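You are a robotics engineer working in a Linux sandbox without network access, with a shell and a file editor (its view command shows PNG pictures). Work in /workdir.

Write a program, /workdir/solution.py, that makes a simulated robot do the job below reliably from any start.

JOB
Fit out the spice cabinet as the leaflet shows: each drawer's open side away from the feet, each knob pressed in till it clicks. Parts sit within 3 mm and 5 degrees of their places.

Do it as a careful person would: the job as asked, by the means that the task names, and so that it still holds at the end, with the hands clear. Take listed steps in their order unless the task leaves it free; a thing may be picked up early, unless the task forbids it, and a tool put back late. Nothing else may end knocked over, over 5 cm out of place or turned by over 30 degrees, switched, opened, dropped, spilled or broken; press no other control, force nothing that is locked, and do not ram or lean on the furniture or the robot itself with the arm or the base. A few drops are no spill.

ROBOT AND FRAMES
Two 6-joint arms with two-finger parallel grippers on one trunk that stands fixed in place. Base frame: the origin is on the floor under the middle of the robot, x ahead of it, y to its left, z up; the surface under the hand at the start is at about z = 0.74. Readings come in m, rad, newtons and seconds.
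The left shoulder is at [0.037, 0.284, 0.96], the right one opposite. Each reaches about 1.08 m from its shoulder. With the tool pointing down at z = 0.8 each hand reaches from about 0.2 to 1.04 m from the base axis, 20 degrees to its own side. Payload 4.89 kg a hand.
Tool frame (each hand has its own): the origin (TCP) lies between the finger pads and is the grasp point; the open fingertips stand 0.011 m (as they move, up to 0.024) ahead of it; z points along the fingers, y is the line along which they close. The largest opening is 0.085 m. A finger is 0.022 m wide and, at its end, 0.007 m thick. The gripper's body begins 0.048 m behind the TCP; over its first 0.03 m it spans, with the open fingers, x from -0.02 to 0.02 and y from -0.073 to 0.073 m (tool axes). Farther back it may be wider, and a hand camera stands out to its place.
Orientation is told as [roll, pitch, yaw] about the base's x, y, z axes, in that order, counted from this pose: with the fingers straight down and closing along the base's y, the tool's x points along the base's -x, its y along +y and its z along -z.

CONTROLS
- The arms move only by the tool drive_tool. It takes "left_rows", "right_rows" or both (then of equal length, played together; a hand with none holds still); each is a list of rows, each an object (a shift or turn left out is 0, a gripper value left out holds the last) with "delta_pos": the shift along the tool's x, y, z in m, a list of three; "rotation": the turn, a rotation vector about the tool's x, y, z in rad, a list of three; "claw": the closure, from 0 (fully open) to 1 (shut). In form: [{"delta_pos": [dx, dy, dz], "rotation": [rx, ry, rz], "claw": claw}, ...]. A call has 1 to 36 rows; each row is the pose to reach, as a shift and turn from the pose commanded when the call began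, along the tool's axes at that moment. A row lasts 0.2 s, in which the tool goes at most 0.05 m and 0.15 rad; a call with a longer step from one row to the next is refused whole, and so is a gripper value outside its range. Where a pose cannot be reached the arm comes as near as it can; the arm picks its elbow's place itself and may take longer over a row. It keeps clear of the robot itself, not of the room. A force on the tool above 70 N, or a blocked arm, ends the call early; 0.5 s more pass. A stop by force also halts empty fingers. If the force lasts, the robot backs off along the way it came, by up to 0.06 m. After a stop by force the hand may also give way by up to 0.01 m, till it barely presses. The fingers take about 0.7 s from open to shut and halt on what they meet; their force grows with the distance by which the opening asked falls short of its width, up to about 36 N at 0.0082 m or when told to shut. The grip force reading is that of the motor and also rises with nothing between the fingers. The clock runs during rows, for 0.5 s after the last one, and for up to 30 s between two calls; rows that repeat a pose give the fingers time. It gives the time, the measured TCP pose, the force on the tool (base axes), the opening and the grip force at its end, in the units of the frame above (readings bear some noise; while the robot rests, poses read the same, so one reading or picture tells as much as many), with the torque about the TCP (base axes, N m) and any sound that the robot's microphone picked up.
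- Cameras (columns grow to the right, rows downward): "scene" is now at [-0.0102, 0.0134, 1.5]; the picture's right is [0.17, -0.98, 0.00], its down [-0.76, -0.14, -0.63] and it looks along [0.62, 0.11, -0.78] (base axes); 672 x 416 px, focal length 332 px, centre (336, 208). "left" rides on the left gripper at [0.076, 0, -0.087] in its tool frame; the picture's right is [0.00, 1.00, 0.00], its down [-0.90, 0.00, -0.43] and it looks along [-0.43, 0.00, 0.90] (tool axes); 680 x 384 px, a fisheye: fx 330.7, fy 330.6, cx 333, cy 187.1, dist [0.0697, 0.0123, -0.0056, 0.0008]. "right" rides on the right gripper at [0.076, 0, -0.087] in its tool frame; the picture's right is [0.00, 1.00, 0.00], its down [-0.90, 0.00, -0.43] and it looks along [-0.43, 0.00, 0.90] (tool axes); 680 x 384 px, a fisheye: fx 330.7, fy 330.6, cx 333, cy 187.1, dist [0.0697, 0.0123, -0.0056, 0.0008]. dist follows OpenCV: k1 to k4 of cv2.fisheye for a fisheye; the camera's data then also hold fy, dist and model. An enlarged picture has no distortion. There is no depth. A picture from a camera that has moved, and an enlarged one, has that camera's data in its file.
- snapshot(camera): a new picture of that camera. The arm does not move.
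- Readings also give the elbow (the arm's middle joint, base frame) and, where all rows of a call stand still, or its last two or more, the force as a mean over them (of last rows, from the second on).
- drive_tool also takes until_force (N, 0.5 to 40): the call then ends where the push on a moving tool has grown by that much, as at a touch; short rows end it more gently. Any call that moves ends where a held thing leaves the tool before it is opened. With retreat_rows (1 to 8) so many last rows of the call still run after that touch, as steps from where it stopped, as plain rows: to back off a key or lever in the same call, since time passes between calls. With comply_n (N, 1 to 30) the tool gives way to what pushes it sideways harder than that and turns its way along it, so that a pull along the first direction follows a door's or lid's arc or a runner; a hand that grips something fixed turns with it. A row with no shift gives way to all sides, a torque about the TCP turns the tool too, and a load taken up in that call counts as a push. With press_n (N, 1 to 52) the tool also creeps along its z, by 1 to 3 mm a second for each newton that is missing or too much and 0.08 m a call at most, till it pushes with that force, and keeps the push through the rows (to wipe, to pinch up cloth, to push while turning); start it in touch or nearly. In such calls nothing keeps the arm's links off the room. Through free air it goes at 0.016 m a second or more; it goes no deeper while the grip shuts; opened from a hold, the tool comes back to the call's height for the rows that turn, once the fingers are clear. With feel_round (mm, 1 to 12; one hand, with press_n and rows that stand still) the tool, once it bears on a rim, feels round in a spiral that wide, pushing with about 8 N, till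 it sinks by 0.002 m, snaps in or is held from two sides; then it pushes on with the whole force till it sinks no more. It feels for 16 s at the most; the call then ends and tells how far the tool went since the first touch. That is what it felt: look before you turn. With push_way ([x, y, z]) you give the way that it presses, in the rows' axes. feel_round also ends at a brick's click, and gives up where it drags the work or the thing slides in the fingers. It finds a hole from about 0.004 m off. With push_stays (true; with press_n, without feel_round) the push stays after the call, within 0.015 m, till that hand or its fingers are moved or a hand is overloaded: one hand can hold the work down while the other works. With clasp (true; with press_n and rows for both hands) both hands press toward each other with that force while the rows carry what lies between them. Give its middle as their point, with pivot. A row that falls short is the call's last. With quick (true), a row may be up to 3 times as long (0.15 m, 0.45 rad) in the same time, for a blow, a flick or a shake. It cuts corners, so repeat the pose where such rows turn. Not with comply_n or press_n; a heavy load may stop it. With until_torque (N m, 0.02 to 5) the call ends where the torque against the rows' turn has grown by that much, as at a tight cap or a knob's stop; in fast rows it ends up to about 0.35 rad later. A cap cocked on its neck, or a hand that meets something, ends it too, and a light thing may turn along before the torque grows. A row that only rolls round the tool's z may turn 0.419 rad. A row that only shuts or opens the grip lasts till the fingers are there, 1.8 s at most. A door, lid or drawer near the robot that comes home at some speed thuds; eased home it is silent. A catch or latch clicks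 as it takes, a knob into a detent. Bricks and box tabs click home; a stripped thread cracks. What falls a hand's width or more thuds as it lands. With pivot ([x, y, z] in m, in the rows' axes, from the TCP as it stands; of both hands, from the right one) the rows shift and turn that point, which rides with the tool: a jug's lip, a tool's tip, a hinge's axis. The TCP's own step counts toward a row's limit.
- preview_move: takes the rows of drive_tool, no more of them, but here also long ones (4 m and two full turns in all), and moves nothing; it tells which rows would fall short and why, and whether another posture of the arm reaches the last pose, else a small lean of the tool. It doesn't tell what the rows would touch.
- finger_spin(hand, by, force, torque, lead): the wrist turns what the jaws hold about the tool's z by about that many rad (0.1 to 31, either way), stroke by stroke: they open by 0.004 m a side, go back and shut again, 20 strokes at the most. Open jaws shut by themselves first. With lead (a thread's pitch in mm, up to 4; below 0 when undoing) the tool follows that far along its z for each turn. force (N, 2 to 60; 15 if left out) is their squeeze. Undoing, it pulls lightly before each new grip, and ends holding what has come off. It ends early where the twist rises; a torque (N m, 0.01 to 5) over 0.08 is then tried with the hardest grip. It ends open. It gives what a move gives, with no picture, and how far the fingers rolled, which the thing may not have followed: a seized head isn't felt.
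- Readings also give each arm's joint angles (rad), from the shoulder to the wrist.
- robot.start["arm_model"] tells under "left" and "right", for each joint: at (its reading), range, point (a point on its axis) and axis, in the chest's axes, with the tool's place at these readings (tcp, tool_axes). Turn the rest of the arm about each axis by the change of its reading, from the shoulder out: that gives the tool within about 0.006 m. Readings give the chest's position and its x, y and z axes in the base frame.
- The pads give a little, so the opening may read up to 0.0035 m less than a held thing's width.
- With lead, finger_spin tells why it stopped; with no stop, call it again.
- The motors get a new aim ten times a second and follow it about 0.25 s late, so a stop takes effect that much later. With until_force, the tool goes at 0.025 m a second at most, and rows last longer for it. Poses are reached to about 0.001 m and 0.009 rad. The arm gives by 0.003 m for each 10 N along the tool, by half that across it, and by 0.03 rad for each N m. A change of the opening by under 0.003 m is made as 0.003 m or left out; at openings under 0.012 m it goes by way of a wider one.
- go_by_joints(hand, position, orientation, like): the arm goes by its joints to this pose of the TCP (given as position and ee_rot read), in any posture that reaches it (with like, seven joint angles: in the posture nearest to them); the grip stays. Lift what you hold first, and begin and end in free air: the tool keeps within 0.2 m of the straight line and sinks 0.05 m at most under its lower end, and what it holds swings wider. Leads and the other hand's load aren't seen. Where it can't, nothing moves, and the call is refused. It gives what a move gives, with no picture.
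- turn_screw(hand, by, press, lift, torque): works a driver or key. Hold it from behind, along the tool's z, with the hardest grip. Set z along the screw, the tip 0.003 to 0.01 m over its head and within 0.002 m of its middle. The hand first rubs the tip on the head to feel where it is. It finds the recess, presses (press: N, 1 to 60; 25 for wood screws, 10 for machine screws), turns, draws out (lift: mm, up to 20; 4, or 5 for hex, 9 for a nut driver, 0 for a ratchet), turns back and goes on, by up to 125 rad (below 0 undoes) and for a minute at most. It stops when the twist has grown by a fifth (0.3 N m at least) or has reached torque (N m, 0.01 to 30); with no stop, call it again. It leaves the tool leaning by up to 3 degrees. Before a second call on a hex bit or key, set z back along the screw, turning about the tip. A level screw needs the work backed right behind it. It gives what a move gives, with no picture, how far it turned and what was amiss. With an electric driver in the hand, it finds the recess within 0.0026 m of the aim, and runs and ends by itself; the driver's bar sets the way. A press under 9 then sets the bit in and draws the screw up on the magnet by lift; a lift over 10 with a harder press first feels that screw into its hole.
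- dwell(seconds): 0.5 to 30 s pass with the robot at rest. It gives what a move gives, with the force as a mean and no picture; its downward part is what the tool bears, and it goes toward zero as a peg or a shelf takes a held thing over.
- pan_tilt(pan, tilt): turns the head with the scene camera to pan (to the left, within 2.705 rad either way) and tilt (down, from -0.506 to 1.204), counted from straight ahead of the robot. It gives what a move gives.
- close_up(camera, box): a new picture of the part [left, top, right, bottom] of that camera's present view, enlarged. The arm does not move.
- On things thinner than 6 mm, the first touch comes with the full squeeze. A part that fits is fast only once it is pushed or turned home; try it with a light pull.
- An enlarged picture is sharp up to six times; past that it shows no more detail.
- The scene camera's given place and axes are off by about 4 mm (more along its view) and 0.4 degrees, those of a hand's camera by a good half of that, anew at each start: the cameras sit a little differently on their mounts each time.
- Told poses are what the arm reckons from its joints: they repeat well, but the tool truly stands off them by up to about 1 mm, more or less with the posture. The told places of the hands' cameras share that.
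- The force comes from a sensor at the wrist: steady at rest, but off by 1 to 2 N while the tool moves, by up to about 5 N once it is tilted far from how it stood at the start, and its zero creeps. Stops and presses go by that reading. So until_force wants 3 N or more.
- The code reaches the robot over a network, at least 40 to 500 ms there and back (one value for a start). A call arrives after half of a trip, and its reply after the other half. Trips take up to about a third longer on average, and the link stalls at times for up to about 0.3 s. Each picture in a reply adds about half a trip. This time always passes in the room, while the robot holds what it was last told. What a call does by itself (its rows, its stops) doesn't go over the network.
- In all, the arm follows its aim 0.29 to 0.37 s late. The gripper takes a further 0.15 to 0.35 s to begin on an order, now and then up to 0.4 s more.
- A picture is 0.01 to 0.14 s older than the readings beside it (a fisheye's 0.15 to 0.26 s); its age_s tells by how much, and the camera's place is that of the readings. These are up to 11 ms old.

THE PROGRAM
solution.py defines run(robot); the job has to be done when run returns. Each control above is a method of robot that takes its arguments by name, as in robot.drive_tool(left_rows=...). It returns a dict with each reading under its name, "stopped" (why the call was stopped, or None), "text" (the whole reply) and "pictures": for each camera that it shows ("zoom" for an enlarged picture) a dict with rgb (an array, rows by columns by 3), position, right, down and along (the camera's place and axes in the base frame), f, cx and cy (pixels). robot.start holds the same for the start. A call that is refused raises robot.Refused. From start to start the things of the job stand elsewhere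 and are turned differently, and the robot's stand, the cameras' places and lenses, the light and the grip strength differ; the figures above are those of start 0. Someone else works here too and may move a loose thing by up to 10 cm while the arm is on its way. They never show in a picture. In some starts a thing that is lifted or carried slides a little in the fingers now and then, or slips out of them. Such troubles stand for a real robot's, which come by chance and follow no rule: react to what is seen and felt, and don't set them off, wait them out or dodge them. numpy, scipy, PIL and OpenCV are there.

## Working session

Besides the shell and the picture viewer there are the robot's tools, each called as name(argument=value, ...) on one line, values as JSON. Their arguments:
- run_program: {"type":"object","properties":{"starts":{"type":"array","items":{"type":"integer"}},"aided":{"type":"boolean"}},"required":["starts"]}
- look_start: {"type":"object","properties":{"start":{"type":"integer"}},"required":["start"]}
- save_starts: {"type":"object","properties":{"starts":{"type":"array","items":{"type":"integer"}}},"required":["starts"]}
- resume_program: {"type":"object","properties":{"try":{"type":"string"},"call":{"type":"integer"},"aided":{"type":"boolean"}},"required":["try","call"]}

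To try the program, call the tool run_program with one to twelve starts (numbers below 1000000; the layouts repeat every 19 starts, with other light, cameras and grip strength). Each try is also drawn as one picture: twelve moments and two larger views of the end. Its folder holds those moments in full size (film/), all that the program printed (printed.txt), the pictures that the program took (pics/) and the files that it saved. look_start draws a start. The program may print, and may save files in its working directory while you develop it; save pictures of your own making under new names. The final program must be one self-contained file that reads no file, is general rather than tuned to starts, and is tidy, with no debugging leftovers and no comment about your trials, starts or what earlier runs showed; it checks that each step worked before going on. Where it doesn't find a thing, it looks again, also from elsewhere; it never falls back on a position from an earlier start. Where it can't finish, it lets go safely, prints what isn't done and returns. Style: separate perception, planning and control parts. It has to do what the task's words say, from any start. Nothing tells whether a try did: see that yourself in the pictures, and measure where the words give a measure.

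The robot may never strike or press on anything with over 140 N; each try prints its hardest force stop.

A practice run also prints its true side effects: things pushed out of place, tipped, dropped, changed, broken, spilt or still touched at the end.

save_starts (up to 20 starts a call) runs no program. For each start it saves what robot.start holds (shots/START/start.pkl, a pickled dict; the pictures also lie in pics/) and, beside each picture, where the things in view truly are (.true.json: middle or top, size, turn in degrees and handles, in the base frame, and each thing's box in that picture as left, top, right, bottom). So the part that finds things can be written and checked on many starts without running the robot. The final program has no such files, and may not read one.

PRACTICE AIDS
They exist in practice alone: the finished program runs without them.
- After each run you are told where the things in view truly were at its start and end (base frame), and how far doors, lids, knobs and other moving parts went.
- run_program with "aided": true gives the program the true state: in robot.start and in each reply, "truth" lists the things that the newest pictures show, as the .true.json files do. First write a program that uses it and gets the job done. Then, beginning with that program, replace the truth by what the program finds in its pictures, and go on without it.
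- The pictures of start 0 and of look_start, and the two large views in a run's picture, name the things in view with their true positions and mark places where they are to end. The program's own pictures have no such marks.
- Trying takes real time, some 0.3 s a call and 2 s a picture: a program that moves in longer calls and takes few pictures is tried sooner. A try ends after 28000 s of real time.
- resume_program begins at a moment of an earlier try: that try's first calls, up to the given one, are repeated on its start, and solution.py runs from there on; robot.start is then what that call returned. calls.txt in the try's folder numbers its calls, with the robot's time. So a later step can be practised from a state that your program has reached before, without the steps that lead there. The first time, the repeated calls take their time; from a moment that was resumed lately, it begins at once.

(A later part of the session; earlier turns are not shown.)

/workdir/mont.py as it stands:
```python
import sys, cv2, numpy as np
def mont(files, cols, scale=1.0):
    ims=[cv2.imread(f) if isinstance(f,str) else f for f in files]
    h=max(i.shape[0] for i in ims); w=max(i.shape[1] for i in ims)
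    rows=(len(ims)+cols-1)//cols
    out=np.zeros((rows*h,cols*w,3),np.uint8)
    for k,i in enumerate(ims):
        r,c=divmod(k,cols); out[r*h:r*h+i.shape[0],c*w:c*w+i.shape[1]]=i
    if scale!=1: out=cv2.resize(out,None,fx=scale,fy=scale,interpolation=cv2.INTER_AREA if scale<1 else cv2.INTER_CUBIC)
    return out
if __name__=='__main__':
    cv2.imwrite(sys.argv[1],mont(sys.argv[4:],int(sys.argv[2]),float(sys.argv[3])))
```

```bash
cd /workdir; cat lg.py; cat dbg.py
```

```text
from core import *
import pickle,time,sys
from mont import mont
NAMES={s.name:s for s in list(KIT)+[CARCASS,MAT,RACK,LEAFLET]}; NAMES['holder']=HOLDERS[PARTITION]; NAMES[None]=None
PAL=np.array([(0,0,0),(0,0,200),(0,160,220),(255,80,0),(255,255,255),(120,120,120),(60,0,60)],np.uint8)
def things_of(l): return [Thing(NAMES[n],f,b) for n,f,b in l]
def view_of(d):
    m=Mount(); vars(m).update(d['mount'])
    v=View(dict(d['pic'],rgb=cv2.imdecode(d['pic']['rgb'],1)),m,d['tool'],d['gap']); v.correction=d['correction']; v.screens=things_of(d['screens']); v.hand=d['hand']; v.n=d['n']
    return v
def scene_of(d):
    S=Scene(d['carcass']); S.fixtures=things_of(d['fixtures']); S.loose=things_of(d['loose']); S.fitted=things_of(d['fitted']); return S
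def log(run): return pickle.load(open(f'runs/{run}/log.pkl','rb'))
def entry(run,tag,n):
    e=[e for e in log(run) if e['tag']==tag and e['n']==n][0]
    return [view_of(v) for v in e['views']],things_of(e['things']),scene_of(e['scene']),e
def draw(v,things,img=None,col=(0,255,0)):
    img=v.rgb[:,:,::-1].copy() if img is None else img
    for t in things:
        if not len(t.shape.edges) and t.shape is not KNOB: continue
        p=apply(t.frame,t.shape.outline(apply(inverse(t.frame),v.eye))[0])
        px,d=v.project(p)
        for x,y in px[v.inside(px)&~v.hidden(p)]: img[int(y+.5),int(x+.5)]=col; img[min(int(y+1.5),len(img)-1),int(x+.5)]=col
    return img
def mm(v,n=1): return str(np.round(np.asarray(v)*1000,n).tolist()).replace(' ','')
if __name__=='__main__':
    tiles=[]
    for spec in sys.argv[2:]:
        tag,n=spec.split(':'); V,T,S,e=entry(sys.argv[1],tag,int(n))
        for v in V:
            im=draw(v,T if T else S.loose+S.fitted); h,w=im.shape[:2]
            tiles.append(cv2.copyMakeBorder(im,0,max(0,680-h),0,max(0,680-w),0)[:680,:680])
    k=min(len(tiles),2 if len(tiles)<=4 else 3 if len(tiles)<=6 else 4)
    cv2.imwrite('tmp/v.png',mont(tiles,k,min(1,1360/680/k)))


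# ---------------- development tracing ----------------
import pickle, time, traceback, os
LOG=[]; OUT=open('trace.txt','w'); TRUTH={}; T0=time.process_time(); NCALL=[0]; VERBOSE=True
def say(*a):
    print('[%d]'%NCALL[0],*a,file=OUT,flush=True)
def mm(v,n=1): return str(np.round(np.asarray(v)*1000,n).tolist()).replace(' ','')
def dpose(a,b,shape=None):
    p=(a[:3,3]-b[:3,3]) if shape is None else apply(a,shape.middle)-apply(b,shape.middle)
    return mm(p)+str(np.round(rotation_vector(a@inverse(b))/DEG,1).tolist()).replace(' ','')
GRIPT=[0]
class Spy:
    def __init__(s,robot): s.robot=robot; s.start=robot.start; s.Refused=robot.Refused; s.truth=robot.start.get('truth',[]); s.last=None
    def __getattr__(s,n):
        f=getattr(s.robot,n)
        def call(**k):
            if n=='drive_tool' and DROP.get('row') is not None: r=dropping(f,k)
            else: r=f(**k); NCALL[0]+=1
            if n=='close_up': s.last=r['pictures']['zoom']; s.truth=r.get('truth',[])
            extra=[l for l in r['text'].split('\n') if any(w in l.lower() for w in ('click','thud','sound','heard','slid','left the'))]
            if (r.get('stopped') and 'as much as was asked' not in r['stopped']) or extra: say('   !',n,(r.get('stopped') or '')[:400].split('the force on the tool changed')[0],[x for x in extra if not x.startswith('stopped')],'t%.1f after lift-off'%(r['time_s']-GRIPT[0]),[mm(r[h+'_position'],0) for h in HANDS if h+'_rows' in k])
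            return r
        return call
def wrap(cls,name,before=None,after=None):
    f=getattr(cls,name) if not isinstance(cls,dict) else cls[name]
    def g(*a,**k):
        c=before(*a,**k) if before else None
        try: r=f(*a,**k)
        except Mishap as e:
            if not getattr(e,'said',0): say('MISHAP in',name,e); e.said=1
            raise
        if after: after(r,c,*a,**k)
        return r
    if isinstance(cls,dict): cls[name]=g
    else: setattr(cls,name,g)
JOB=[None]; SPY=[None]
def near_truth(t):
    c=[x for x in SPY[0].truth if np.linalg.norm(np.array(x['centre'])-t.middle)<0.02]
    if not c: return ''
    x=min(c,key=lambda x:np.linalg.norm(np.array(x['centre'])-t.middle))
    return ' ~%s e%s tilt%s dyaw%.1f'%(x['name'][:12],mm(t.middle-x['centre']),x['tilt'],(heading(t.frame)/DEG-x['yaw']-90+180)%360-180)
def tdesc(t): return 'None' if t is None else '%s %s tilt%.1f b%.2f'%(t.shape.name,mm(t.middle,0),tilt(t.frame)/DEG,t.belief)+near_truth(t)
def keep(v,c,owner,*a,**k):
    v.pic=SPY[0].last; v.n=NCALL[0]; v.hand=getattr(owner,'hand','scene')
def snapshot_things(things): return [(t.shape.name if t.shape else None,t.frame.copy(),t.boxes) for t in things]
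def vdump(v): return dict(pic=dict(v.pic,rgb=cv2.imencode('.jpg',v.rgb,[1,96])[1]),tool=v.tool,gap=v.gap,correction=v.correction,mount=vars(v.mount).copy(),hand=v.hand,n=v.n,screens=snapshot_things(v.screens))
def record(tag,views,things,**k):
    LOG.append(dict(tag=tag,n=NCALL[0],views=[vdump(v) for v in views],things=snapshot_things(things),scene=scene_dump(),**k))
def scene_dump():
    S=JOB[0].scene
    return dict(carcass=S.carcass.frame.copy(),fixtures=snapshot_things(S.fixtures),loose=snapshot_things(S.loose),fitted=snapshot_things(S.fitted))
G=globals()
wrap(Arm,'picture',after=keep); wrap(Head,'picture',after=keep)
wrap(Scene,'update',before=lambda s,v,near=None:(list(s.loose),time.process_time(),record('update',v,[],near=near)),after=lambda r,c,s,v,near=None:(say(' update %.0fs'%(time.process_time()-c[1]),*['\n      gone '+tdesc(t) for t in c[0] if t not in s.loose],*['\n      new '+tdesc(t) for t in s.loose if t not in c[0]]),record('updated',v,s.loose) if len(v)>4 else 0))
wrap(Scene,'refine',after=lambda r,c,s,t,v:(say(' refine',r,tdesc(t),*([[None if h is None else round(float(h),2) for h in hollowness(t,v,s.screens(t))]] if t.shape in DRAWERS else [])),record('refine',v,[t])))
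wrap(G,'align',after=lambda r,c,v,a,th,*k:say('   align',v.hand,dpose(r@a.frame,a.frame),'sup%.2f'%support(a.shape,a.frame,[v],th),'n',len(EdgeProbe(v,a.shape,a.frame,MM,th).points)))
wrap(G,'in_hand',after=lambda r,c,p,v,tool,th:(say('   in_hand',dpose(inverse(tool)@r.frame,inverse(tool)@p.frame,p.shape),tdesc(r),['%.2f'%support(r.shape,r.frame,[x],th) for x in v]),record('in_hand',v,[r],prior=p.frame,tool=tool)))
wrap(Job,'take',before=lambda s,a,p,t:(say(' take',a.hand,'c%.1f w%.0f pick%.0f(cam%+.1f) place%.0f rel%.1f'%(t.cost,t.width*1000,180-tilt(p.frame@t.grip)/DEG,(p.frame@t.grip)[2,0],180-tilt(t.goal@t.grip)/DEG,t.release*1000)),p.frame.copy())[1],
     after=lambda r,c,s,a,p,t:say('   taken gap%.1f'%(a.gap*1000),'refit',dpose(p.frame,c,p.shape),'off',dpose(a.load.frame,inverse(t.grip),p.shape)))
wrap(Job,'attempt',before=lambda s,seat:(save_state(),say('ATTEMPT',seat.shape.name,mm(seat.top),'cpu%.0f'%(time.process_time()-T0))))
wrap(Job,'press',after=lambda r,c,*a:say('   pressed',mm(r)))
wrap(Job,'inspect',after=lambda r,c,s,seat:say('   inspect',tdesc(r),dpose(r.frame,seat.frame) if r else ''))
wrap(Job,'put_down',after=lambda r,c,s,*a:say('   put down',tdesc(s.scene.loose[-1])))
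for n in ('examine','insert','finish','stage'): wrap(Job,n)
for n in ('search','look_round','unload'): wrap(Job,n,before=lambda s,*a,n=n:say(' '+n.upper(),*[mm(x,0) for x in a if isinstance(x,np.ndarray)]))
wrap(Arm,'set_gap',after=lambda r,c,a,g:GRIPT.__setitem__(0,a.reply['time_s']))
wrap(Job,'calibrate',after=lambda r,c,s,a,rough:say('calibrated',a.hand,mm(r[:3,3]),mm(a.mount.error[:3]),np.round(a.mount.error[3:]/DEG,2)))
wrap(Arm,'draw_out',after=lambda r,c,a,l:say('   draw_out',r,mm(l))); wrap(Arm,'look'); wrap(Job,'drag',before=lambda s,p,seat:say(' DRAG',tdesc(p)))
wrap(Job,'get_bearings',after=lambda r,c,s:say('bearings',mm(s.scene.carcass.frame[:3,3]),[mm(a.offset[:3,3]) for a in s.arms.values()],[t.shape.name for t in s.scene.fixtures]))
STEPS=[None]
def nudged_(r,c,a,offset=(0,0,0),twist=(0,0,0)):
    if STEPS[0] is not None:
        if not STEPS[0]: STEPS.append(a.force); STEPS[0].append('')
        else: STEPS[0].append('%s>%s'%(''.join('%+d'%round(x/a.STEP) for x in offset).replace('+0','.'),','.join('%.1f'%x for x in a.force-STEPS[-1])))
wrap(Arm,'nudge',after=nudged_)
wrap(Arm,'feel_in',before=lambda *a:STEPS.__setitem__(0,[]),after=lambda r,c,a,*k:(say('   feel',r,len(STEPS[0]),' '.join(STEPS[0][2:])),STEPS.__setitem__(0,None)))
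wrap(Arm,'glide',after=lambda r,c,a,goal,force=None:say('   glide f%s left'%force,mm(a.tool[:3,3]-goal[:3,3]),'F',np.round(a.force,1)) if force and (not r or force>8) else 0)
def save_state():
    J=JOB[0]
    pickle.dump(dict(scene=scene_dump(),arms={h:(a.offset,vars(a.mount)) for h,a in J.arms.items()},head=(vars(J.head.mount),J.head.view.told),start=dict({k:v for k,v in SPY[0].start.items() if k!='truth'},pictures={c:dict(p,rgb=p['rgb'].shape) for c,p in SPY[0].start['pictures'].items()})),open('state%d.pkl'%NCALL[0],'wb'))
def run(robot):
    SPY[0]=Spy(robot)
    try:
        if 'STATE' in G: return resume(robot)
        JOB[0]=Job(SPY[0]); main(JOB[0])
    except Exception:
        say(traceback.format_exc()); print(traceback.format_exc()[-600:])
    finally:
        say('END cpu%.0f'%(time.process_time()-T0)); pickle.dump(LOG,open('log.pkl','wb'))
def main(job): job.run()
def resume(robot):
    import base64
    d=pickle.loads(base64.b64decode(STATE)); NCALL[0]=d['n']
    st=dict(d['start']); st.update({k:v for k,v in robot.start.items() if k!='pictures'})
    st['pictures']={c:dict(p,rgb=np.zeros(getattr(p['rgb'],'shape',p['rgb']),np.uint8)) for c,p in d['start']['pictures'].items()}
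    SPY[0].start=st; J=JOB[0]=Job(SPY[0]); J.unseen=[]
    names={s.name:s for s in list(KIT)+[CARCASS,MAT,RACK,LEAFLET]}; names['holder']=HOLDERS[PARTITION]
    S=J.scene=Scene(d['scene']['carcass'])
    for k in ('fixtures','loose','fitted'): setattr(S,k,[Thing(names[n],f,b) for n,f,b in d['scene'][k]])
    for h,a in J.arms.items(): a.offset=d['arms'][h][0]; vars(a.mount).update(d['arms'][h][1])
    vars(J.head.mount).update(d['head'][0]); J.head.view.told=d['head'][1]
    J.get_bearings=lambda:0
    resumed(J)
def resumed(job): job.run()
Seat_init=Seat.__init__
def seat_init(s,*a):
    Seat_init(s,*a); s.part=next((t for t in JOB[0].scene.fitted if t.shape is s.shape and difference(t.frame,s.frame)[0]<0.01),None)
Seat.__init__=seat_init
wrap(Scene,'follow_carcass',before=lambda s,v:s.carcass.frame.copy(),after=lambda r,c,s,v:say('   carcass',r,dpose(s.carcass.frame,c),'sup%.2f'%support(CARCASS,s.carcass.frame,[v],s.screens(s.carcass))) if not r or difference(c,s.carcass.frame)[0]>0.0005 else 0)

DROP={'row':None,'p':0,'done':{},'kinds':None,'rng':np.random.default_rng(1),'most':1}
def dropping(f,k):
    hand='left' if 'left_rows' in k else 'right'; rows=k[hand+'_rows']; a=JOB[0].arms[hand]
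    if DROP['row']>=len(rows):
        DROP['row']-=len(rows); NCALL[0]+=1; return f(**k)
    i=DROP['row']; DROP['row']=None; rows=[dict(r) for r in rows[:i+2]]
    rows[i]['claw']=max(0,1-(a.gap+0.012)/0.085)
    rows+=[{k_:v for k_,v in rows[-1].items() if k_!='claw'}]*2; f(**{hand+'_rows':rows}); r=dict(f(**{hand+'_rows':[{'claw':1.0}]})); NCALL[0]+=2
    r['stopped']='TEST the held thing left the tool'; r['text']+='\n'+r['stopped']
    return r
_plan_route=plan_route
def plan_route(linkage,start,goal,gap,things,load=None):
    route=_plan_route(linkage,start,goal,gap,things,load)
    if load is not None and route is not None:
        key=DROP.get('seat')
        if DROP['p'] and DROP['done'].get(key,0)<DROP['most'] and (DROP['kinds'] is None or load.shape in DROP['kinds']):
            DROP['done'][key]=DROP['done'].get(key,0)+1
            if DROP['rng'].random()<DROP['p']: DROP['row']=int(DROP['rng'].integers(int(DROP.get('late',0)*len(route)),len(route))); say('   will drop at row',DROP['row'],'of',len(route))
    return route
wrap(Job,'fill',before=lambda s,seat:DROP.__setitem__('seat',id(seat)))
wrap(G,'trace_board',before=lambda *a:time.process_time(),after=lambda r,c,*a:say('   traced %.0fs'%(time.process_time()-c),tdesc(r)))
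def truth_after(r,c,s,p,shapes):
    for x in SPY[0].truth:
        if 'tilt' in x and 'knob' not in x['name'] or 'knob' in x['name'] and DROP.get('knobs'):
            q=np.array(x['centre'])
            if np.linalg.norm((q-p)[:2])<0.25 and not any(np.linalg.norm(t.middle-q)<0.006 for t in s.scene.loose+s.scene.fitted) and any(w in x['name'] for w in ('shelf','partition','drawer','knob')): say('   UNKNOWN',x['name'],mm(q,0),'tilt',x['tilt'],'yaw',x['yaw'])
    LOG.append(dict(tag='truth',n=NCALL[0],views=[],things=[],scene=scene_dump(),truth=SPY[0].truth))
wrap(Job,'look_round',after=truth_after)
wrap(Job,'steps',after=lambda r,c,s:0)
```

run_program(starts=[13,14,15,16,17,18], aided=true)

```text
start 13: the program ran to its end; ended at 1478 s after 883 calls; force stops 0; side effects: none; picture: runs/020_start13/film.png
truly, at the start (base frame, m): three-groove shelf middle [0.635, -0.175, 0.784], turned -90.0 degrees; one-groove shelf middle [0.575, -0.175, 0.784], turned -90.0 degrees; partition middle [0.495, -0.105, 0.784], turned -90.0 degrees; partition middle [0.495, -0.175, 0.784], turned -90.0 degrees; partition middle [0.495, -0.245, 0.784], turned -90.0 degrees; small spice drawer middle [0.625, 0.468, 0.787], turned -90.0 degrees; small spice drawer middle [0.625, 0.375, 0.787], turned -90.0 degrees; small spice drawer middle [0.625, 0.282, 0.787], turned -90.0 degrees; medium spice drawer middle [0.525, 0.44, 0.787], turned -90.0 degrees; medium spice drawer middle [0.525, 0.31, 0.787], turned -90.0 degrees; long spice drawer middle [0.425, 0.365, 0.787], turned -90.0 degrees; peg knob middle [0.36, 0.022, 0.76], turned -34.0 degrees; peg knob middle [0.371, 0.148, 0.76], turned 56.0 degrees; peg knob middle [0.399, -0.024, 0.758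], turned 96.0 degrees; peg knob middle [0.41, -0.193, 0.767], turned -90.0 degrees; peg knob middle [0.516, -0.055, 0.76], turned -41.0 degrees
truly, at the end (base frame, m): three-groove shelf middle [0.558, 0.1, 0.79], turned -90.0 degrees; one-groove shelf middle [0.502, 0.1, 0.79], turned -90.0 degrees; partition middle [0.587, 0.132, 0.79], turned 90.0 degrees; partition middle [0.531, 0.1, 0.79], turned -90.0 degrees; partition middle [0.586, 0.068, 0.79], turned 90.0 degrees; small spice drawer middle [0.586, 0.099, 0.795], turned -90.0 degrees; small spice drawer middle [0.587, 0.036, 0.795], turned -90.0 degrees; small spice drawer middle [0.587, 0.163, 0.795], turned -90.0 degrees; medium spice drawer middle [0.531, 0.051, 0.795], turned -90.0 degrees; medium spice drawer middle [0.53, 0.148, 0.795], turned -90.0 degrees; long spice drawer middle [0.474, 0.099, 0.795], turned -90.0 degrees; peg knob middle [0.53, 0.148, 0.841], turned 125.0 degrees; peg knob middle [0.586, 0.099, 0.841], turned -170.0 degrees; peg knob middle [0.531, 0.051, 0.841], turned -91.0 degrees; peg knob middle [0.586, 0.036, 0.841], turned -116.0 degrees; peg knob middle [0.587, 0.163, 0.841], turned -35.0 degrees
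the small drawer has slipped
the small drawer is no longer where it was
the left arm has no clear way
the knob has slipped
The cabinet is fitted out.

start 14: the program ran to its end; ended at 1685 s after 1007 calls; force stops 0; side effects: none; picture: runs/020_start14/film.png
truly, at the start (base frame, m): three-groove shelf middle [0.635, -0.225, 0.784], turned -90.0 degrees; one-groove shelf middle [0.575, -0.225, 0.784], turned -90.0 degrees; partition middle [0.495, -0.155, 0.784], turned -90.0 degrees; partition middle [0.495, -0.225, 0.784], turned -90.0 degrees; partition middle [0.495, -0.295, 0.784], turned -90.0 degrees; small spice drawer middle [0.625, 0.418, 0.787], turned -90.0 degrees; small spice drawer middle [0.625, 0.325, 0.787], turned -90.0 degrees; small spice drawer middle [0.708, 0.231, 0.785], turned -34.0 degrees; medium spice drawer middle [0.504, 0.377, 0.787], turned -78.0 degrees; medium spice drawer middle [0.525, 0.26, 0.787], turned -90.0 degrees; long spice drawer middle [0.373, 0.354, 0.787], turned 98.0 degrees; peg knob middle [0.365, -0.029, 0.76], turned -42.0 degrees; peg knob middle [0.492, -0.12, 0.76], turned 125.0 degrees; peg knob middle [0.377, -0.201, 0.76], turned 44.0 degrees; peg knob middle [0.37, -0.081, 0.76], turned -38.0 degrees; peg knob middle [0.468, -0.198, 0.76], turned -15.0 degrees
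truly, at the end (base frame, m): three-groove shelf middle [0.558, 0.05, 0.79], turned -90.0 degrees; one-groove shelf middle [0.503, 0.049, 0.79], turned -90.0 degrees; partition middle [0.531, 0.05, 0.79], turned -90.0 degrees; partition middle [0.586, 0.082, 0.79], turned 90.0 degrees; partition middle [0.587, 0.018, 0.79], turned -90.0 degrees; small spice drawer middle [0.586, 0.114, 0.795], turned -90.0 degrees; small spice drawer middle [0.587, -0.014, 0.795], turned -90.0 degrees; small spice drawer middle [0.586, 0.05, 0.795], turned -90.0 degrees; medium spice drawer middle [0.53, 0.098, 0.795], turned -90.0 degrees; medium spice drawer middle [0.53, 0.002, 0.795], turned -90.0 degrees; long spice drawer middle [0.475, 0.049, 0.795], turned -90.0 degrees; peg knob middle [0.53, 0.002, 0.841], turned -6.0 degrees; peg knob middle [0.475, 0.049, 0.841], turned 69.0 degrees; peg knob middle [0.586, 0.114, 0.841], turned -45.0 degrees; peg knob middle [0.587, -0.014, 0.841], turned -75.0 degrees; peg knob middle [0.586, 0.05, 0.841], turned -41.0 degrees
the fingers did not get hold of the knob
the knob is not in its seat
The cabinet is fitted out.

start 15: the program ran to its end; ended at 1496 s after 881 calls; force stops 0; side effects: none; picture: runs/020_start15/film.png
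truly, at the start (base frame, m): three-groove shelf middle [0.685, -0.225, 0.784], turned -90.0 degrees; one-groove shelf middle [0.625, -0.225, 0.784], turned -90.0 degrees; partition middle [0.545, -0.155, 0.784], turned -90.0 degrees; partition middle [0.545, -0.225, 0.784], turned -90.0 degrees; partition middle [0.545, -0.295, 0.784], turned -90.0 degrees; small spice drawer middle [0.675, 0.418, 0.787], turned -90.0 degrees; small spice drawer middle [0.675, 0.325, 0.787], turned -90.0 degrees; small spice drawer middle [0.759, 0.264, 0.784], turned -32.0 degrees; medium spice drawer middle [0.575, 0.39, 0.787], turned -90.0 degrees; medium spice drawer middle [0.575, 0.26, 0.787], turned -90.0 degrees; long spice drawer middle [0.48, 0.345, 0.787], turned 106.0 degrees; peg knob middle [0.424, -0.027, 0.76], turned -64.0 degrees; peg knob middle [0.6, -0.101, 0.76], turned 44.0 degrees; peg knob middle [0.417, -0.281, 0.76], turned 107.0 degrees; peg knob middle [0.719, -0.228, 0.76], turned -44.0 degrees; peg knob middle [0.489, -0.163, 0.76], turned -15.0 degrees
truly, at the end (base frame, m): three-groove shelf middle [0.608, 0.05, 0.79], turned -90.0 degrees; one-groove shelf middle [0.552, 0.05, 0.79], turned -90.0 degrees; partition middle [0.581, 0.05, 0.79], turned -90.0 degrees; partition middle [0.636, 0.018, 0.79], turned -90.0 degrees; partition middle [0.636, 0.082, 0.79], turned 90.0 degrees; small spice drawer middle [0.636, 0.05, 0.795], turned -90.0 degrees; small spice drawer middle [0.636, 0.113, 0.795], turned -90.0 degrees; small spice drawer middle [0.636, -0.014, 0.795], turned -90.0 degrees; medium spice drawer middle [0.58, 0.098, 0.795], turned -90.0 degrees; medium spice drawer middle [0.581, 0.002, 0.795], turned -90.0 degrees;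 long spice drawer middle [0.524, 0.049, 0.795], turned -90.0 degrees; peg knob middle [0.58, 0.098, 0.841], turned 171.0 degrees; peg knob middle [0.581, 0.002, 0.841], turned -112.0 degrees; peg knob middle [0.524, 0.049, 0.841], turned 24.0 degrees; peg knob middle [0.636, -0.014, 0.841], turned -54.0 degrees; peg knob middle [0.636, 0.05, 0.841], turned -24.0 degrees
the three-groove shelf has slipped
the medium drawer has slipped
the knob is not where it was seen
The cabinet is fitted out.

start 16: the program ran to its end; ended at 7 s after 3 calls; force stops 0; side effects: none; picture: runs/020_start16/film.png
truly, at the start (base frame, m): three-groove shelf middle [0.635, -0.325, 0.784], turned -90.0 degrees; one-groove shelf middle [0.575, -0.325, 0.784], turned -90.0 degrees; partition middle [0.495, -0.255, 0.784], turned -90.0 degrees; partition middle [0.495, -0.325, 0.784], turned -90.0 degrees; partition middle [0.495, -0.395, 0.784], turned -90.0 degrees; small spice drawer middle [0.625, 0.318, 0.787], turned -90.0 degrees; small spice drawer middle [0.625, 0.225, 0.787], turned -90.0 degrees; small spice drawer middle [0.719, 0.211, 0.783], turned 168.0 degrees; medium spice drawer middle [0.483, 0.275, 0.787], turned -31.0 degrees; medium spice drawer middle [0.535, 0.157, 0.787], turned -74.0 degrees; long spice drawer middle [0.362, 0.239, 0.787], turned 82.0 degrees; peg knob middle [0.391, -0.068, 0.76], turned -27.0 degrees; peg knob middle [0.368, -0.272, 0.76], turned -83.0 degrees; peg knob middle [0.367, -0.109, 0.76], turned 78.0 degrees; peg knob middle [0.437, -0.302, 0.76], turned 61.0 degrees; peg knob middle [0.373, -0.326, 0.76], turned 110.0 degrees
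truly, at the end (base frame, m): three-groove shelf middle [0.635, -0.325, 0.784], turned -90.0 degrees; one-groove shelf middle [0.575, -0.325, 0.784], turned -90.0 degrees; partition middle [0.495, -0.255, 0.784], turned -90.0 degrees; partition middle [0.495, -0.325, 0.784], turned -90.0 degrees; partition middle [0.495, -0.395, 0.784], turned -90.0 degrees; small spice drawer middle [0.625, 0.318, 0.787], turned -90.0 degrees; small spice drawer middle [0.625, 0.225, 0.787], turned -90.0 degrees; small spice drawer middle [0.719, 0.211, 0.783], turned 168.0 degrees; medium spice drawer middle [0.483, 0.275, 0.787], turned -31.0 degrees; medium spice drawer middle [0.535, 0.157, 0.787], turned -74.0 degrees; long spice drawer middle [0.362, 0.239, 0.787], turned 82.0 degrees; peg knob middle [0.391, -0.068, 0.76], turned -27.0 degrees; peg knob middle [0.368, -0.272, 0.76], turned -83.0 degrees; peg knob middle [0.367, -0.109, 0.76], turned 78.0 degrees; peg knob middle [0.437, -0.302, 0.76], turned 61.0 degrees; peg knob middle [0.373, -0.326, 0.76], turned 110.0 degrees
the left arm was stopped: stopped in row 16 (left hand): the arm was blocked (forearm on something outside); the commanded pose is now the measured one
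, in main
    def main(job): job.run()
                   ~~~~~~~^^
  File "solution.py", line 2478, in run
    self.park(arm)
    ~~~~~~~~~^^^^^
  File "solution.py", line 2055, in park
    arm.travel(arm.rest, self.obstacles(), gap=FULL_OPENING)
    ~~~~~~~~~~^^^^^^^^^^^^^^^^^^^^^^^^^^^^^^^^^^^^^^^^^^^^^^
  File "solution.py", line 1897, in travel
    raise Mishap(f"the {self.hand} arm was stopped: {self.reply['stopped']}")
<run_path>.Mishap: the left arm was stopped: stopped in row 2 (left hand): the arm was blocked (forearm on something outside); the commanded pose is now the measured one

start 17: the program ran to its end; ended at 1558 s after 928 calls; force stops 0; side effects: none; picture: runs/020_start17/film.png
truly, at the start (base frame, m): three-groove shelf middle [0.685, -0.225, 0.784], turned -90.0 degrees; one-groove shelf middle [0.625, -0.225, 0.784], turned -90.0 degrees; partition middle [0.545, -0.155, 0.784], turned -90.0 degrees; partition middle [0.545, -0.225, 0.784], turned -90.0 degrees; partition middle [0.545, -0.295, 0.784], turned -90.0 degrees; small spice drawer middle [0.675, 0.418, 0.787], turned -90.0 degrees; small spice drawer middle [0.675, 0.325, 0.787], turned -90.0 degrees; small spice drawer middle [0.759, 0.098, 0.784], turned 166.0 degrees; medium spice drawer middle [0.588, 0.374, 0.787], turned 2.0 degrees; medium spice drawer middle [0.563, 0.276, 0.787], turned -179.0 degrees; long spice drawer middle [0.42, 0.25, 0.787], turned 93.0 degrees; peg knob middle [0.612, -0.098, 0.76], turned 105.0 degrees; peg knob middle [0.418, -0.262, 0.76], turned 89.0 degrees; peg knob middle [0.532, -0.122, 0.76], turned -22.0 degrees; peg knob middle [0.424, 0.059, 0.76], turned 79.0 degrees; peg knob middle [0.486, -0.247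, 0.76], turned -36.0 degrees
truly, at the end (base frame, m): three-groove shelf middle [0.608, 0.05, 0.79], turned -90.0 degrees; one-groove shelf middle [0.552, 0.05, 0.79], turned -90.0 degrees; partition middle [0.636, 0.082, 0.79], turned -90.0 degrees; partition middle [0.58, 0.05, 0.79], turned 90.0 degrees; partition middle [0.636, 0.018, 0.79], turned -90.0 degrees; small spice drawer middle [0.636, -0.013, 0.795], turned -90.0 degrees; small spice drawer middle [0.635, 0.114, 0.795], turned -90.0 degrees; small spice drawer middle [0.636, 0.05, 0.795], turned -90.0 degrees; medium spice drawer middle [0.58, 0.098, 0.795], turned -90.0 degrees; medium spice drawer middle [0.58, 0.001, 0.795], turned -90.0 degrees; long spice drawer middle [0.525, 0.05, 0.795], turned -90.0 degrees; peg knob middle [0.636, 0.05, 0.841], turned -21.0 degrees; peg knob middle [0.58, 0.001, 0.841], turned 127.0 degrees; peg knob middle [0.636, -0.013, 0.841], turned -39.0 degrees; peg knob middle [0.58, 0.098, 0.841], turned 50.0 degrees; peg knob middle [0.525, 0.05, 0.841], turned 95.0 degrees
the small drawer has slipped
the knob has slipped
The cabinet is fitted out.

start 18: the program ran to its end; ended at 1593 s after 826 calls; force stops 0; side effects: none; picture: runs/020_start18/film.png
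truly, at the start (base frame, m): three-groove shelf middle [0.735, -0.175, 0.784], turned -90.0 degrees; one-groove shelf middle [0.675, -0.175, 0.784], turned -90.0 degrees; partition middle [0.595, -0.105, 0.784], turned -90.0 degrees; partition middle [0.595, -0.175, 0.784], turned -90.0 degrees; partition middle [0.595, -0.245, 0.784], turned -90.0 degrees; small spice drawer middle [0.694, 0.492, 0.787], turned -79.0 degrees; small spice drawer middle [0.725, 0.375, 0.787], turned -90.0 degrees; small spice drawer middle [0.822, 0.028, 0.785], turned -16.0 degrees; medium spice drawer middle [0.625, 0.44, 0.787], turned -90.0 degrees; medium spice drawer middle [0.625, 0.31, 0.787], turned -90.0 degrees; long spice drawer middle [0.543, 0.359, 0.787], turned 86.0 degrees; peg knob middle [0.483, -0.01, 0.76], turned 178.0 degrees; peg knob middle [0.592, -0.138, 0.76], turned 96.0 degrees; peg knob middle [0.471, -0.114, 0.76], turned 26.0 degrees; peg knob middle [0.537, -0.08, 0.76], turned 138.0 degrees; peg knob middle [0.46, -0.237, 0.76], turned -69.0 degrees
truly, at the end (base frame, m): three-groove shelf middle [0.658, 0.1, 0.79], turned -90.0 degrees; one-groove shelf middle [0.602, 0.101, 0.79], turned -90.0 degrees; partition middle [0.63, 0.1, 0.79], turned -90.0 degrees; partition middle [0.686, 0.068, 0.79], turned 90.0 degrees; partition middle [0.686, 0.132, 0.79], turned 90.0 degrees; small spice drawer middle [0.686, 0.036, 0.795], turned -90.0 degrees; small spice drawer middle [0.686, 0.164, 0.795], turned -90.0 degrees; small spice drawer middle [0.686, 0.1, 0.795], turned -90.0 degrees; medium spice drawer middle [0.63, 0.053, 0.795], turned -90.0 degrees; medium spice drawer middle [0.631, 0.149, 0.795], turned -90.0 degrees; long spice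 drawer middle [0.575, 0.099, 0.795], turned -90.0 degrees; peg knob middle [0.631, 0.149, 0.841], turned -90.0 degrees; peg knob middle [0.575, 0.099, 0.841], turned -75.0 degrees; peg knob middle [0.686, 0.036, 0.841], turned 15.0 degrees; peg knob middle [0.63, 0.053, 0.841], turned 15.0 degrees; peg knob middle [0.686, 0.1, 0.841], turned -58.0 degrees
the long drawer is no longer where it was
The cabinet is fitted out.
```

View /workdir/runs/020_start16/film.png

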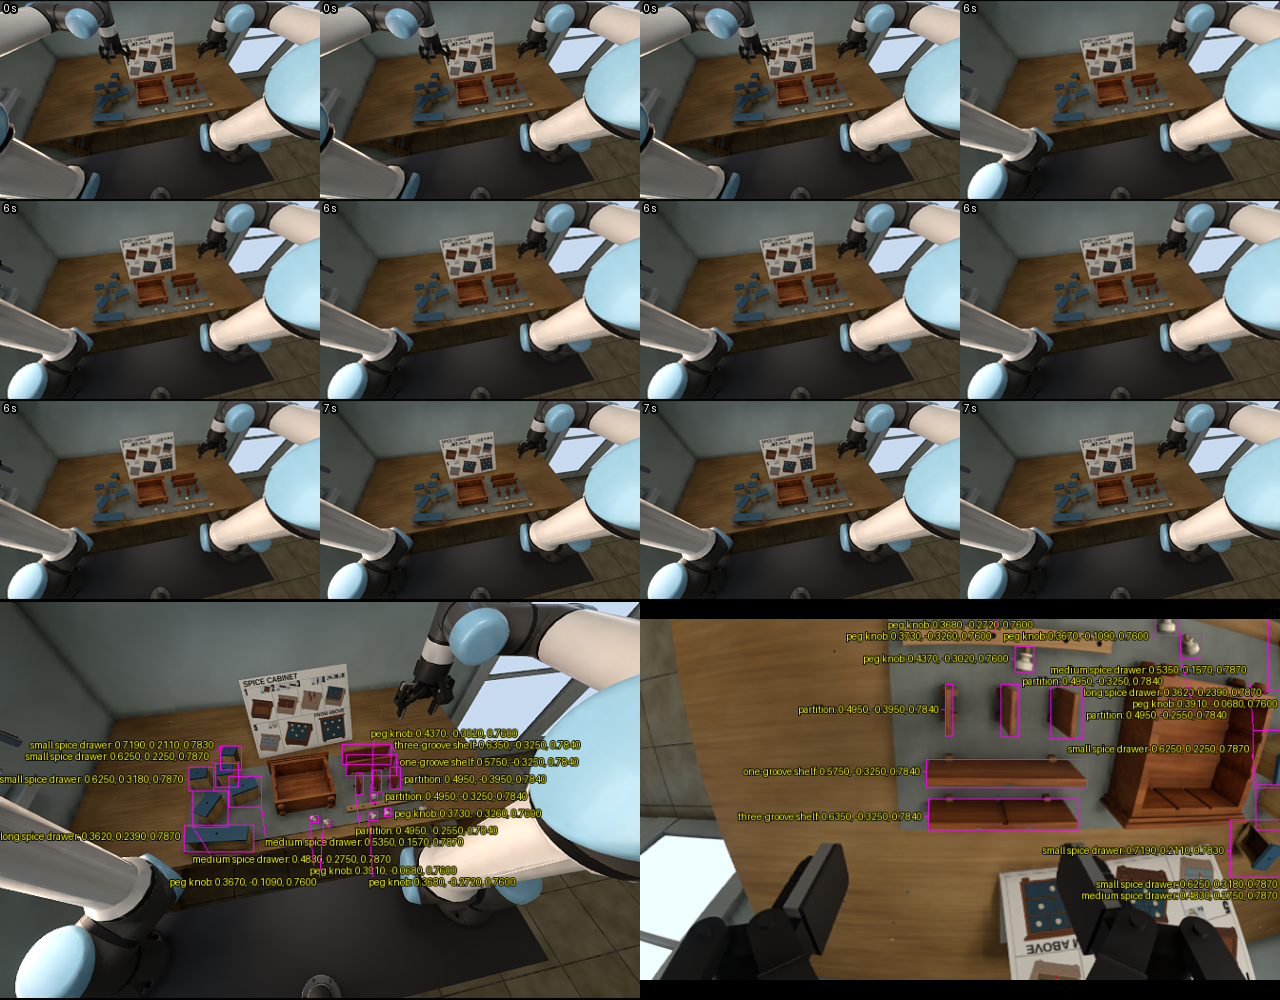

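```bash
cd /workdir; cat runs/020_start16/calls.txt | cut -c1-400; ls runs/020_start16/* | head -50; cat src/e_kinematics.py
```

```text
1 1.2 s drive_tool
2 6.0 s drive_tool
3 7.2 s drive_tool
runs/020_start16/calls.txt
runs/020_start16/film.png
runs/020_start16/log.pkl
runs/020_start16/printed.txt
runs/020_start16/solution.py
runs/020_start16/trace.txt

runs/020_start16/film:
00_0s.png
01_0s.png
02_0s.png
03_6s.png
04_6s.png
05_6s.png
06_6s.png
07_6s.png
08_6s.png
09_7s.png
10_7s.png
11_7s.png

runs/020_start16/pics:
000_left.json
000_left.png
000_right.json
000_right.png
000_scene.json
000_scene.png


# ======================================================================================
# Planning
# ======================================================================================

class Linkage:
    """Inverse kinematics of one arm, with the elbow up; the right arm mirrors the left."""

    ROOT = np.array([0.06, 0.42, 0.0])
    UPPER_ARM, FOREARM, SIDESTEP, WRIST, HAND = 0.425, 0.392, 0.134, 0.1, 0.242
    CLEAR_OF_ITSELF = np.array([(-np.pi, -0.4, 0), (0.92, np.pi, 2.62)])[..., None]

    def __init__(self, hand, start):
        self.mirror = np.diag([1.0, 1.0 if hand == "left" else -1.0, 1.0, 1.0])
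        self.chest = pose(start["chest position"], np.array(start["chest axes"]).T)
        self.limits = np.delete(np.array(start["arm_model"][hand]["range"]), 2, axis=0)
        self.limits[:3] = np.clip(self.limits[:3], *self.CLEAR_OF_ITSELF)

    def solve(self, tools):
        """Joint angles for stacked tool poses, and the places of the elbow and the wrist's joints."""
        local = self.mirror @ inverse(self.chest) @ tools
        across, along = local[:, :3, 0], local[:, :3, 2]
        centre = local[:, :3, 3] - self.HAND * along - self.ROOT
        bearing = np.arctan2(centre[:, 1], centre[:, 0]) + np.arcsin(
            self.SIDESTEP / np.maximum(np.hypot(centre[:, 0], centre[:, 1]), self.SIDESTEP))
        ahead = np.c_[np.cos(bearing), np.sin(bearing), 0 * bearing]
        outward = np.cross(UP, ahead)
        link = unit(np.cross(along, outward))
        wrist = centre - self.WRIST * link
        far, high = (wrist * ahead).sum(1), wrist[:, 2]
        bend = np.arccos(np.clip((far ** 2 + high ** 2 - self.UPPER_ARM ** 2 - self.FOREARM ** 2)
                                 / (2 * self.UPPER_ARM * self.FOREARM), -1, 1))
        lean = np.arctan2(far, high) - np.arctan2(self.FOREARM * np.sin(bend),
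                                                  self.UPPER_ARM + self.FOREARM * np.cos(bend))
        angles = np.c_[-bearing, lean, bend, lean + bend + np.arctan2(link[:, 2], (link * ahead).sum(1)),
                       np.arccos(np.clip(-(along * outward).sum(1), -1, 1)),
                       np.arctan2((np.cross(link, across) * along).sum(1), -(link * across).sum(1))]
        elbow = self.UPPER_ARM * (ahead * np.sin(lean)[:, None] + UP * np.cos(lean)[:, None])
        joints = np.stack([elbow, wrist + self.SIDESTEP * outward, wrist, centre], axis=1)
        return angles, apply(self.chest @ self.mirror, joints + self.ROOT)

    def slack(self, angles):
        """How far each posture is from a joint's end, the stretched arm or the wrist's dead point."""
        ends = np.minimum(angles - self.limits[:, 0], self.limits[:, 1] - angles).min(1)
        return np.minimum.reduce([ends, angles[:, 2] - 0.3, np.pi / 2 - 0.35 - np.abs(angles[:, 4] - np.pi / 2)])

    def line(self, start, goal, stride=0.04, swing_stride=0.13):
        """Poses after `start` on a straight line to `goal`, with the wrist rolling within its range."""
        first, last = self.solve(np.array([start, goal]))[0][:, 5]
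        lean = swing(start[:3, 2], goal[:3, 2]) if start[:3, 2] @ goal[:3, 2] < 1 - 1e-12 else np.zeros(3)
        count = max(1, int(np.ceil(difference(start, goal)[0] / stride)))
        while True:
            shares = np.arange(1, count + 1)[:, None] / count
            tools = np.tile(start, (count, 1, 1))
            tools[:, :3, 3] += shares * (goal[:3, 3] - start[:3, 3])
            tools[:, :3, :3] = Rotation.from_rotvec(shares * lean).as_matrix() @ start[:3, :3]
            surplus = self.solve(tools)[0][:, 5:] - (first + shares * (last - first))
            tools[:, :3, :3] = tools[:, :3, :3] @ Rotation.from_rotvec(surplus * self.mirror[1, 1] * UP).as_matrix()
            axes = Rotation.from_matrix(np.r_[[start], tools][:, :3, :3])
            longest = (axes[1:] * axes[:-1].inv()).magnitude().max()
            if longest <= swing_stride or count > 200:
                return tools
            count = int(count * longest / swing_stride) + 1
```

```bash
cd /workdir; cat src/f_planning.py | sed -n 1,175p
```

```text
# ---- Keeping clear --------------------------------------------------------------------

FAR = 0.04
MARGIN = 1.5 * MM
STEEPEST = 62 * DEG
TRUNK = Thing(None, np.eye(4), np.array([box((-200, 200), (-520, 520), (0, 1020))]))


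def room_left(centres, radii, things):
    """Least distance of each set of spheres from the things; the ground and the rack may be all but grazed."""
    radii = np.broadcast_to(radii, centres.shape[:2])
    least = np.minimum(FAR, 3 * (centres[..., 2] - radii - TABLE_HEIGHT))
    for thing in things:
        corners = apply(thing.frame, box_corners(np.array([thing.boxes.min((0, 1)), thing.boxes.max((0, 1))])))
        near = centres[..., 2] - radii < corners[:, 2].max() + FAR
        for axis in (1, 0):
            near &= np.abs(centres[..., axis] - corners[:, axis].mean()) - radii < np.ptp(corners[:, axis]) / 2 + FAR
        distance = thing.distance(centres[near]) - radii[near] + 2 * MM * (thing.shape is RACK)
        least[near] = np.minimum(least[near], distance * (3 if thing.shape is MAT else 1))
    return least.min(1)


def clearance(linkage, tools, gap, things, load=None):
    """How far the hand, the arm and a load (a thing in the tool's frame) keep from the things."""
    angles, joints = linkage.solve(tools)
    spheres = hand_spheres(gap)
    between = np.array([(0.4, 0.6, 0, 0), (0.2, 0.8, 0, 0), (0, 1, 0, 0), (0, 0.5, 0.5, 0), (0, 0, 1, 0), (0, 0, 0, 1)])
    points, radii = spheres[:, :3], spheres[:, 3] + 2 * MM * (1 - spheres[:, 4])
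    if load is not None:
        surface = apply(load.frame, np.r_[load.shape.corners, load.shape.points[::3]])
        points, radii = np.r_[points, surface], np.r_[radii, np.zeros(len(surface))]
    least = room_left(np.concatenate([apply(tools, points), between @ joints], axis=1),
                      np.r_[radii, np.full(len(between), 0.072)], things + [TRUNK])
    return np.where(linkage.slack(angles) > 0.04, least, -1.0)


def awkwardness(linkage, tools):
    """A cost that grows as a posture nears the arm's limits."""
    return np.maximum(0, 0.35 - linkage.slack(linkage.solve(tools)[0])) * 4


def low_ways(start, goal, back):
    """Lists of stops that keep a load near the mat, and back from the table's edge, till it has to rise."""
    for least_x, share, rise, over in itertools.product((back, 0), np.arange(0.9, 0.1, -0.1), (0, 0.025), (0, 0.016)):
        first, last = shift(z=rise) @ start, shift(z=over) @ goal
        x, y = (start + share * (goal - start))[:2, 3]
        foot, top = (pose((max(x, least_x), y, end[2, 3]), goal[:3, :3]) for end in (first, last))
        yield [start, first, foot, top, last, goal]


def detours(start, goal):
    """Lists of stops from start to goal: the straight way first, then ever higher and wider ones."""
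    def at(position, end):
        return pose(position, end[:3, :3])

    yield [start, goal]
    top = max(start[2, 3], goal[2, 3])
    for rise in (0, 0.012, 0.025, 0.05, 0.08, 0.12, 0.17, 0.25):
        first, last = (shift(z=top + rise - end[2, 3]) @ end for end in (start, goal))
        yield [start, first, last, goal]
        middle = (first[:3, 3] + last[:3, 3]) / 2
        for turning_point in (last[:3, 3], first[:3, 3], middle - (0.07, 0, 0), middle - (0.15, 0, 0)):
            yield [start, first, at(turning_point, start), at(turning_point, goal), last, goal]
    for _ in range(60):
        first, last = (pose(RANDOM.uniform((-0.08, -0.05, 0), (0.03, 0.05, 0.15))) @ end @ shift(z=-RANDOM.uniform(0, 0.05))
                       for end in (start, goal))
        turning_point = (first[:3, 3] + last[:3, 3]) / 2 + RANDOM.uniform((-0.2, -0.2, 0), (0.1, 0.2, 0.15))
        yield [start, first, at(turning_point, start), at(turning_point, goal), last, goal]


def plan_route(linkage, start, goal, gap, things, load=None):
    """Poses along the lowest clear way from start to goal, or None."""
    ends = clearance(linkage, np.array([start, goal]), gap, things, load)
    ways = detours(start, goal)
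    if load is not None and goal[2, 3] > start[2, 3] + 0.03:
        carcass = next(thing for thing in things if thing.shape is CARCASS)
        ways = itertools.chain((stops for stops in low_ways(start, goal, carcass.frame[0, 3])
                                if clearance(linkage, np.array(stops[2:4]), gap, things, load).min() > 0.012
                                and carcass.distance(apply(stops[2] @ load.frame, load.shape.corners)).min() > 0.04), ways)
    best, best_shortfall = None, 4 * MM
    for stops in ways:
        legs = [(first, last) for first, last in zip(stops, stops[1:]) if max(difference(first, last)) > 1e-6]
        if not legs:
            return [goal]
        dense = np.concatenate([linkage.line(first, last, 0.01, 0.06) for first, last in legs])
        away = [np.linalg.norm(dense[:, :3, 3] - end[:3, 3], axis=1) for end in (start, goal)]
        wanted = np.minimum(0.016 if load is None else 0.013,
                            np.minimum(ends[0] + 0.3 * away[0], max(ends[1], 0) + 0.3 * away[1]) - MM)
        shortfall = (wanted - clearance(linkage, dense, gap, things, load)).max()
        if shortfall < best_shortfall:
            best, best_shortfall = legs, shortfall
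        if shortfall <= 0:
            break
    if best is None:
        return None
    stride = 0.045 if load is None else 0.03
    return [tool for first, last in best for tool in linkage.line(first, last, stride)]


def plan_look(linkage, start, target, distance, things, toward=UP, spin=None):
    """Tool pose that aims the hand's camera at a point from about the given direction, or None."""
    tools, costs = [], []
    for lean, bearing in [(0, 0)] + list(itertools.product((0.25, 0.5), np.arange(0, 2 * np.pi, np.pi / 3))):
        for farther, angle in itertools.product((0, 0.05), np.arange(-np.pi, np.pi, np.pi / 12)):
            camera = (frame_along(target, toward) @ turn(lean * np.cos(bearing), lean * np.sin(bearing))
                      @ shift(z=distance + farther) @ turn(z=angle - np.pi / 2) @ POINTING_DOWN)
            tools.append(camera @ inverse(CAMERA_ON_TOOL))
            costs.append(8 * lean + 20 * farther + (0 if spin is None else 3 * abs(np.angle(np.exp(1j * (angle - spin))))))
    tools = np.array(tools)
    turning = Rotation.from_matrix(tools[:, :3, :3] @ start[:3, :3].T).magnitude()
    costs = costs + 0.4 * turning + awkwardness(linkage, tools) - 2 * -tools[:, 2, 2]
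    usable = (clearance(linkage, tools, FULL_OPENING, things) > 0.02) & (-tools[:, 2, 2] > np.cos(STEEPEST))
    return tools[usable][np.argmin(costs[usable])] if usable.any() else None


def viewing_sides(part, lean, things):
    """Two directions from which a part is little hidden; they lie across the part, if that can be."""
    across = unit(part.frame[:3, 0 if abs(part.frame[2, 0]) < 0.7 else 1] * [1, 1, 0])
    options = []
    for bearing, steep in itertools.product(np.arange(8) * np.pi / 4, (False, True)):
        toward = unit(UP + (0.25 if steep else lean) * apply(turn(z=bearing), across))
        eye = part.middle + 0.25 * toward
        points, weights = near_side(part, eye)
        clear = ~np.any([thing.blocks(eye, points + 3 * MM * toward) for thing in things], axis=0)
        options.append((min(weights @ clear, 0.75) + 0.15 * abs(np.cos(bearing)) - 0.15 * steep, toward))
    (_, first), (_, second) = max(itertools.combinations(options, 2), key=lambda pair: (
        pair[0][0] + pair[1][0] + 0.6 * min(np.linalg.norm(pair[0][1] - pair[1][1]), 0.7)))
    return first, second


def plan_press(linkage, start, point, things):
    """Upright tool pose that puts the shut fingertips on a point."""
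    tools = np.array([pose(point + fingertip(0) * UP) @ turn(z=spin * DEG) @ POINTING_DOWN for spin in range(0, 360, 45)])
    turning = Rotation.from_matrix(tools[:, :3, :3] @ start[:3, :3].T).magnitude()
    cramped = clearance(linkage, shift(z=5 * MM) @ tools, 0, things) < MARGIN
    return tools[np.argmin(turning + 3 * awkwardness(linkage, tools) + 100 * cramped)]


# ---- Grips and transfers --------------------------------------------------------------

RUN_UP = 35 * MM


class Grips:
    """Ways to pinch a part where it has one width: poses of the tool in the part's frame."""

    def __init__(self, shape, width, pinches, beyond, offsets=(0,), through=None):
        """Each pinch is a point, a closing axis and a cost. The fingertips reach `beyond` that point:
        along the fingers, or with their leading corner along the axis `through` a board."""
        self.width = width * MM
        self.opening = min(FULL_OPENING, self.width + (7 if shape is KNOB else 11) * MM)
        frames, costs = [], []
        for (point, axis, cost), side, angle, offset in itertools.product(pinches, (1, -1), range(0, 360, 15), offsets):
            axes = turn(*swing(np.eye(3)[1], side * unit(axis))) @ turn(y=angle * DEG)
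            across, _, along = (0, 0, 0) if through is None else through @ axes[:3, :3]
            corner = np.array([10.5 * np.sign(across * along) * min(1, 3 * abs(across)), 0, 0]) * MM
            reach = beyond * MM * (axes[:3, 2] if through is None else np.sign(along) * through)
            frames.append(pose(np.array(point) * MM + reach) @ axes @ pose(-corner)
                          @ shift(offset * MM, 0, -fingertip(self.width)))
            costs.append(cost + 0.05 * abs(offset))
        spheres = hand_spheres(self.width)
        if shape is KNOB:
            spheres = spheres[spheres[:, 4] == 0]
        room = box_distance(apply(np.array(frames), spheres[:, :3]), shape.boxes) - spheres[:, 3]
        fits = (room > np.where(spheres[:, 4], -0.5 * MM, 3 * MM)).all(1)
        self.frames, self.costs = np.array(frames)[fits], np.array(costs)[fits]


def grips_for(shape):
    x, y, z = np.eye(3)
    if shape is KNOB:
        axes = [(np.sin(spin), np.cos(spin), 0) for spin in np.arange(0, np.pi, np.pi / 12)]
        grips = [Grips(shape, 21, [((0, 0, KNOB.GRIP_HEIGHT / MM), axis, cost) for axis in axes], beyond, offsets)
```

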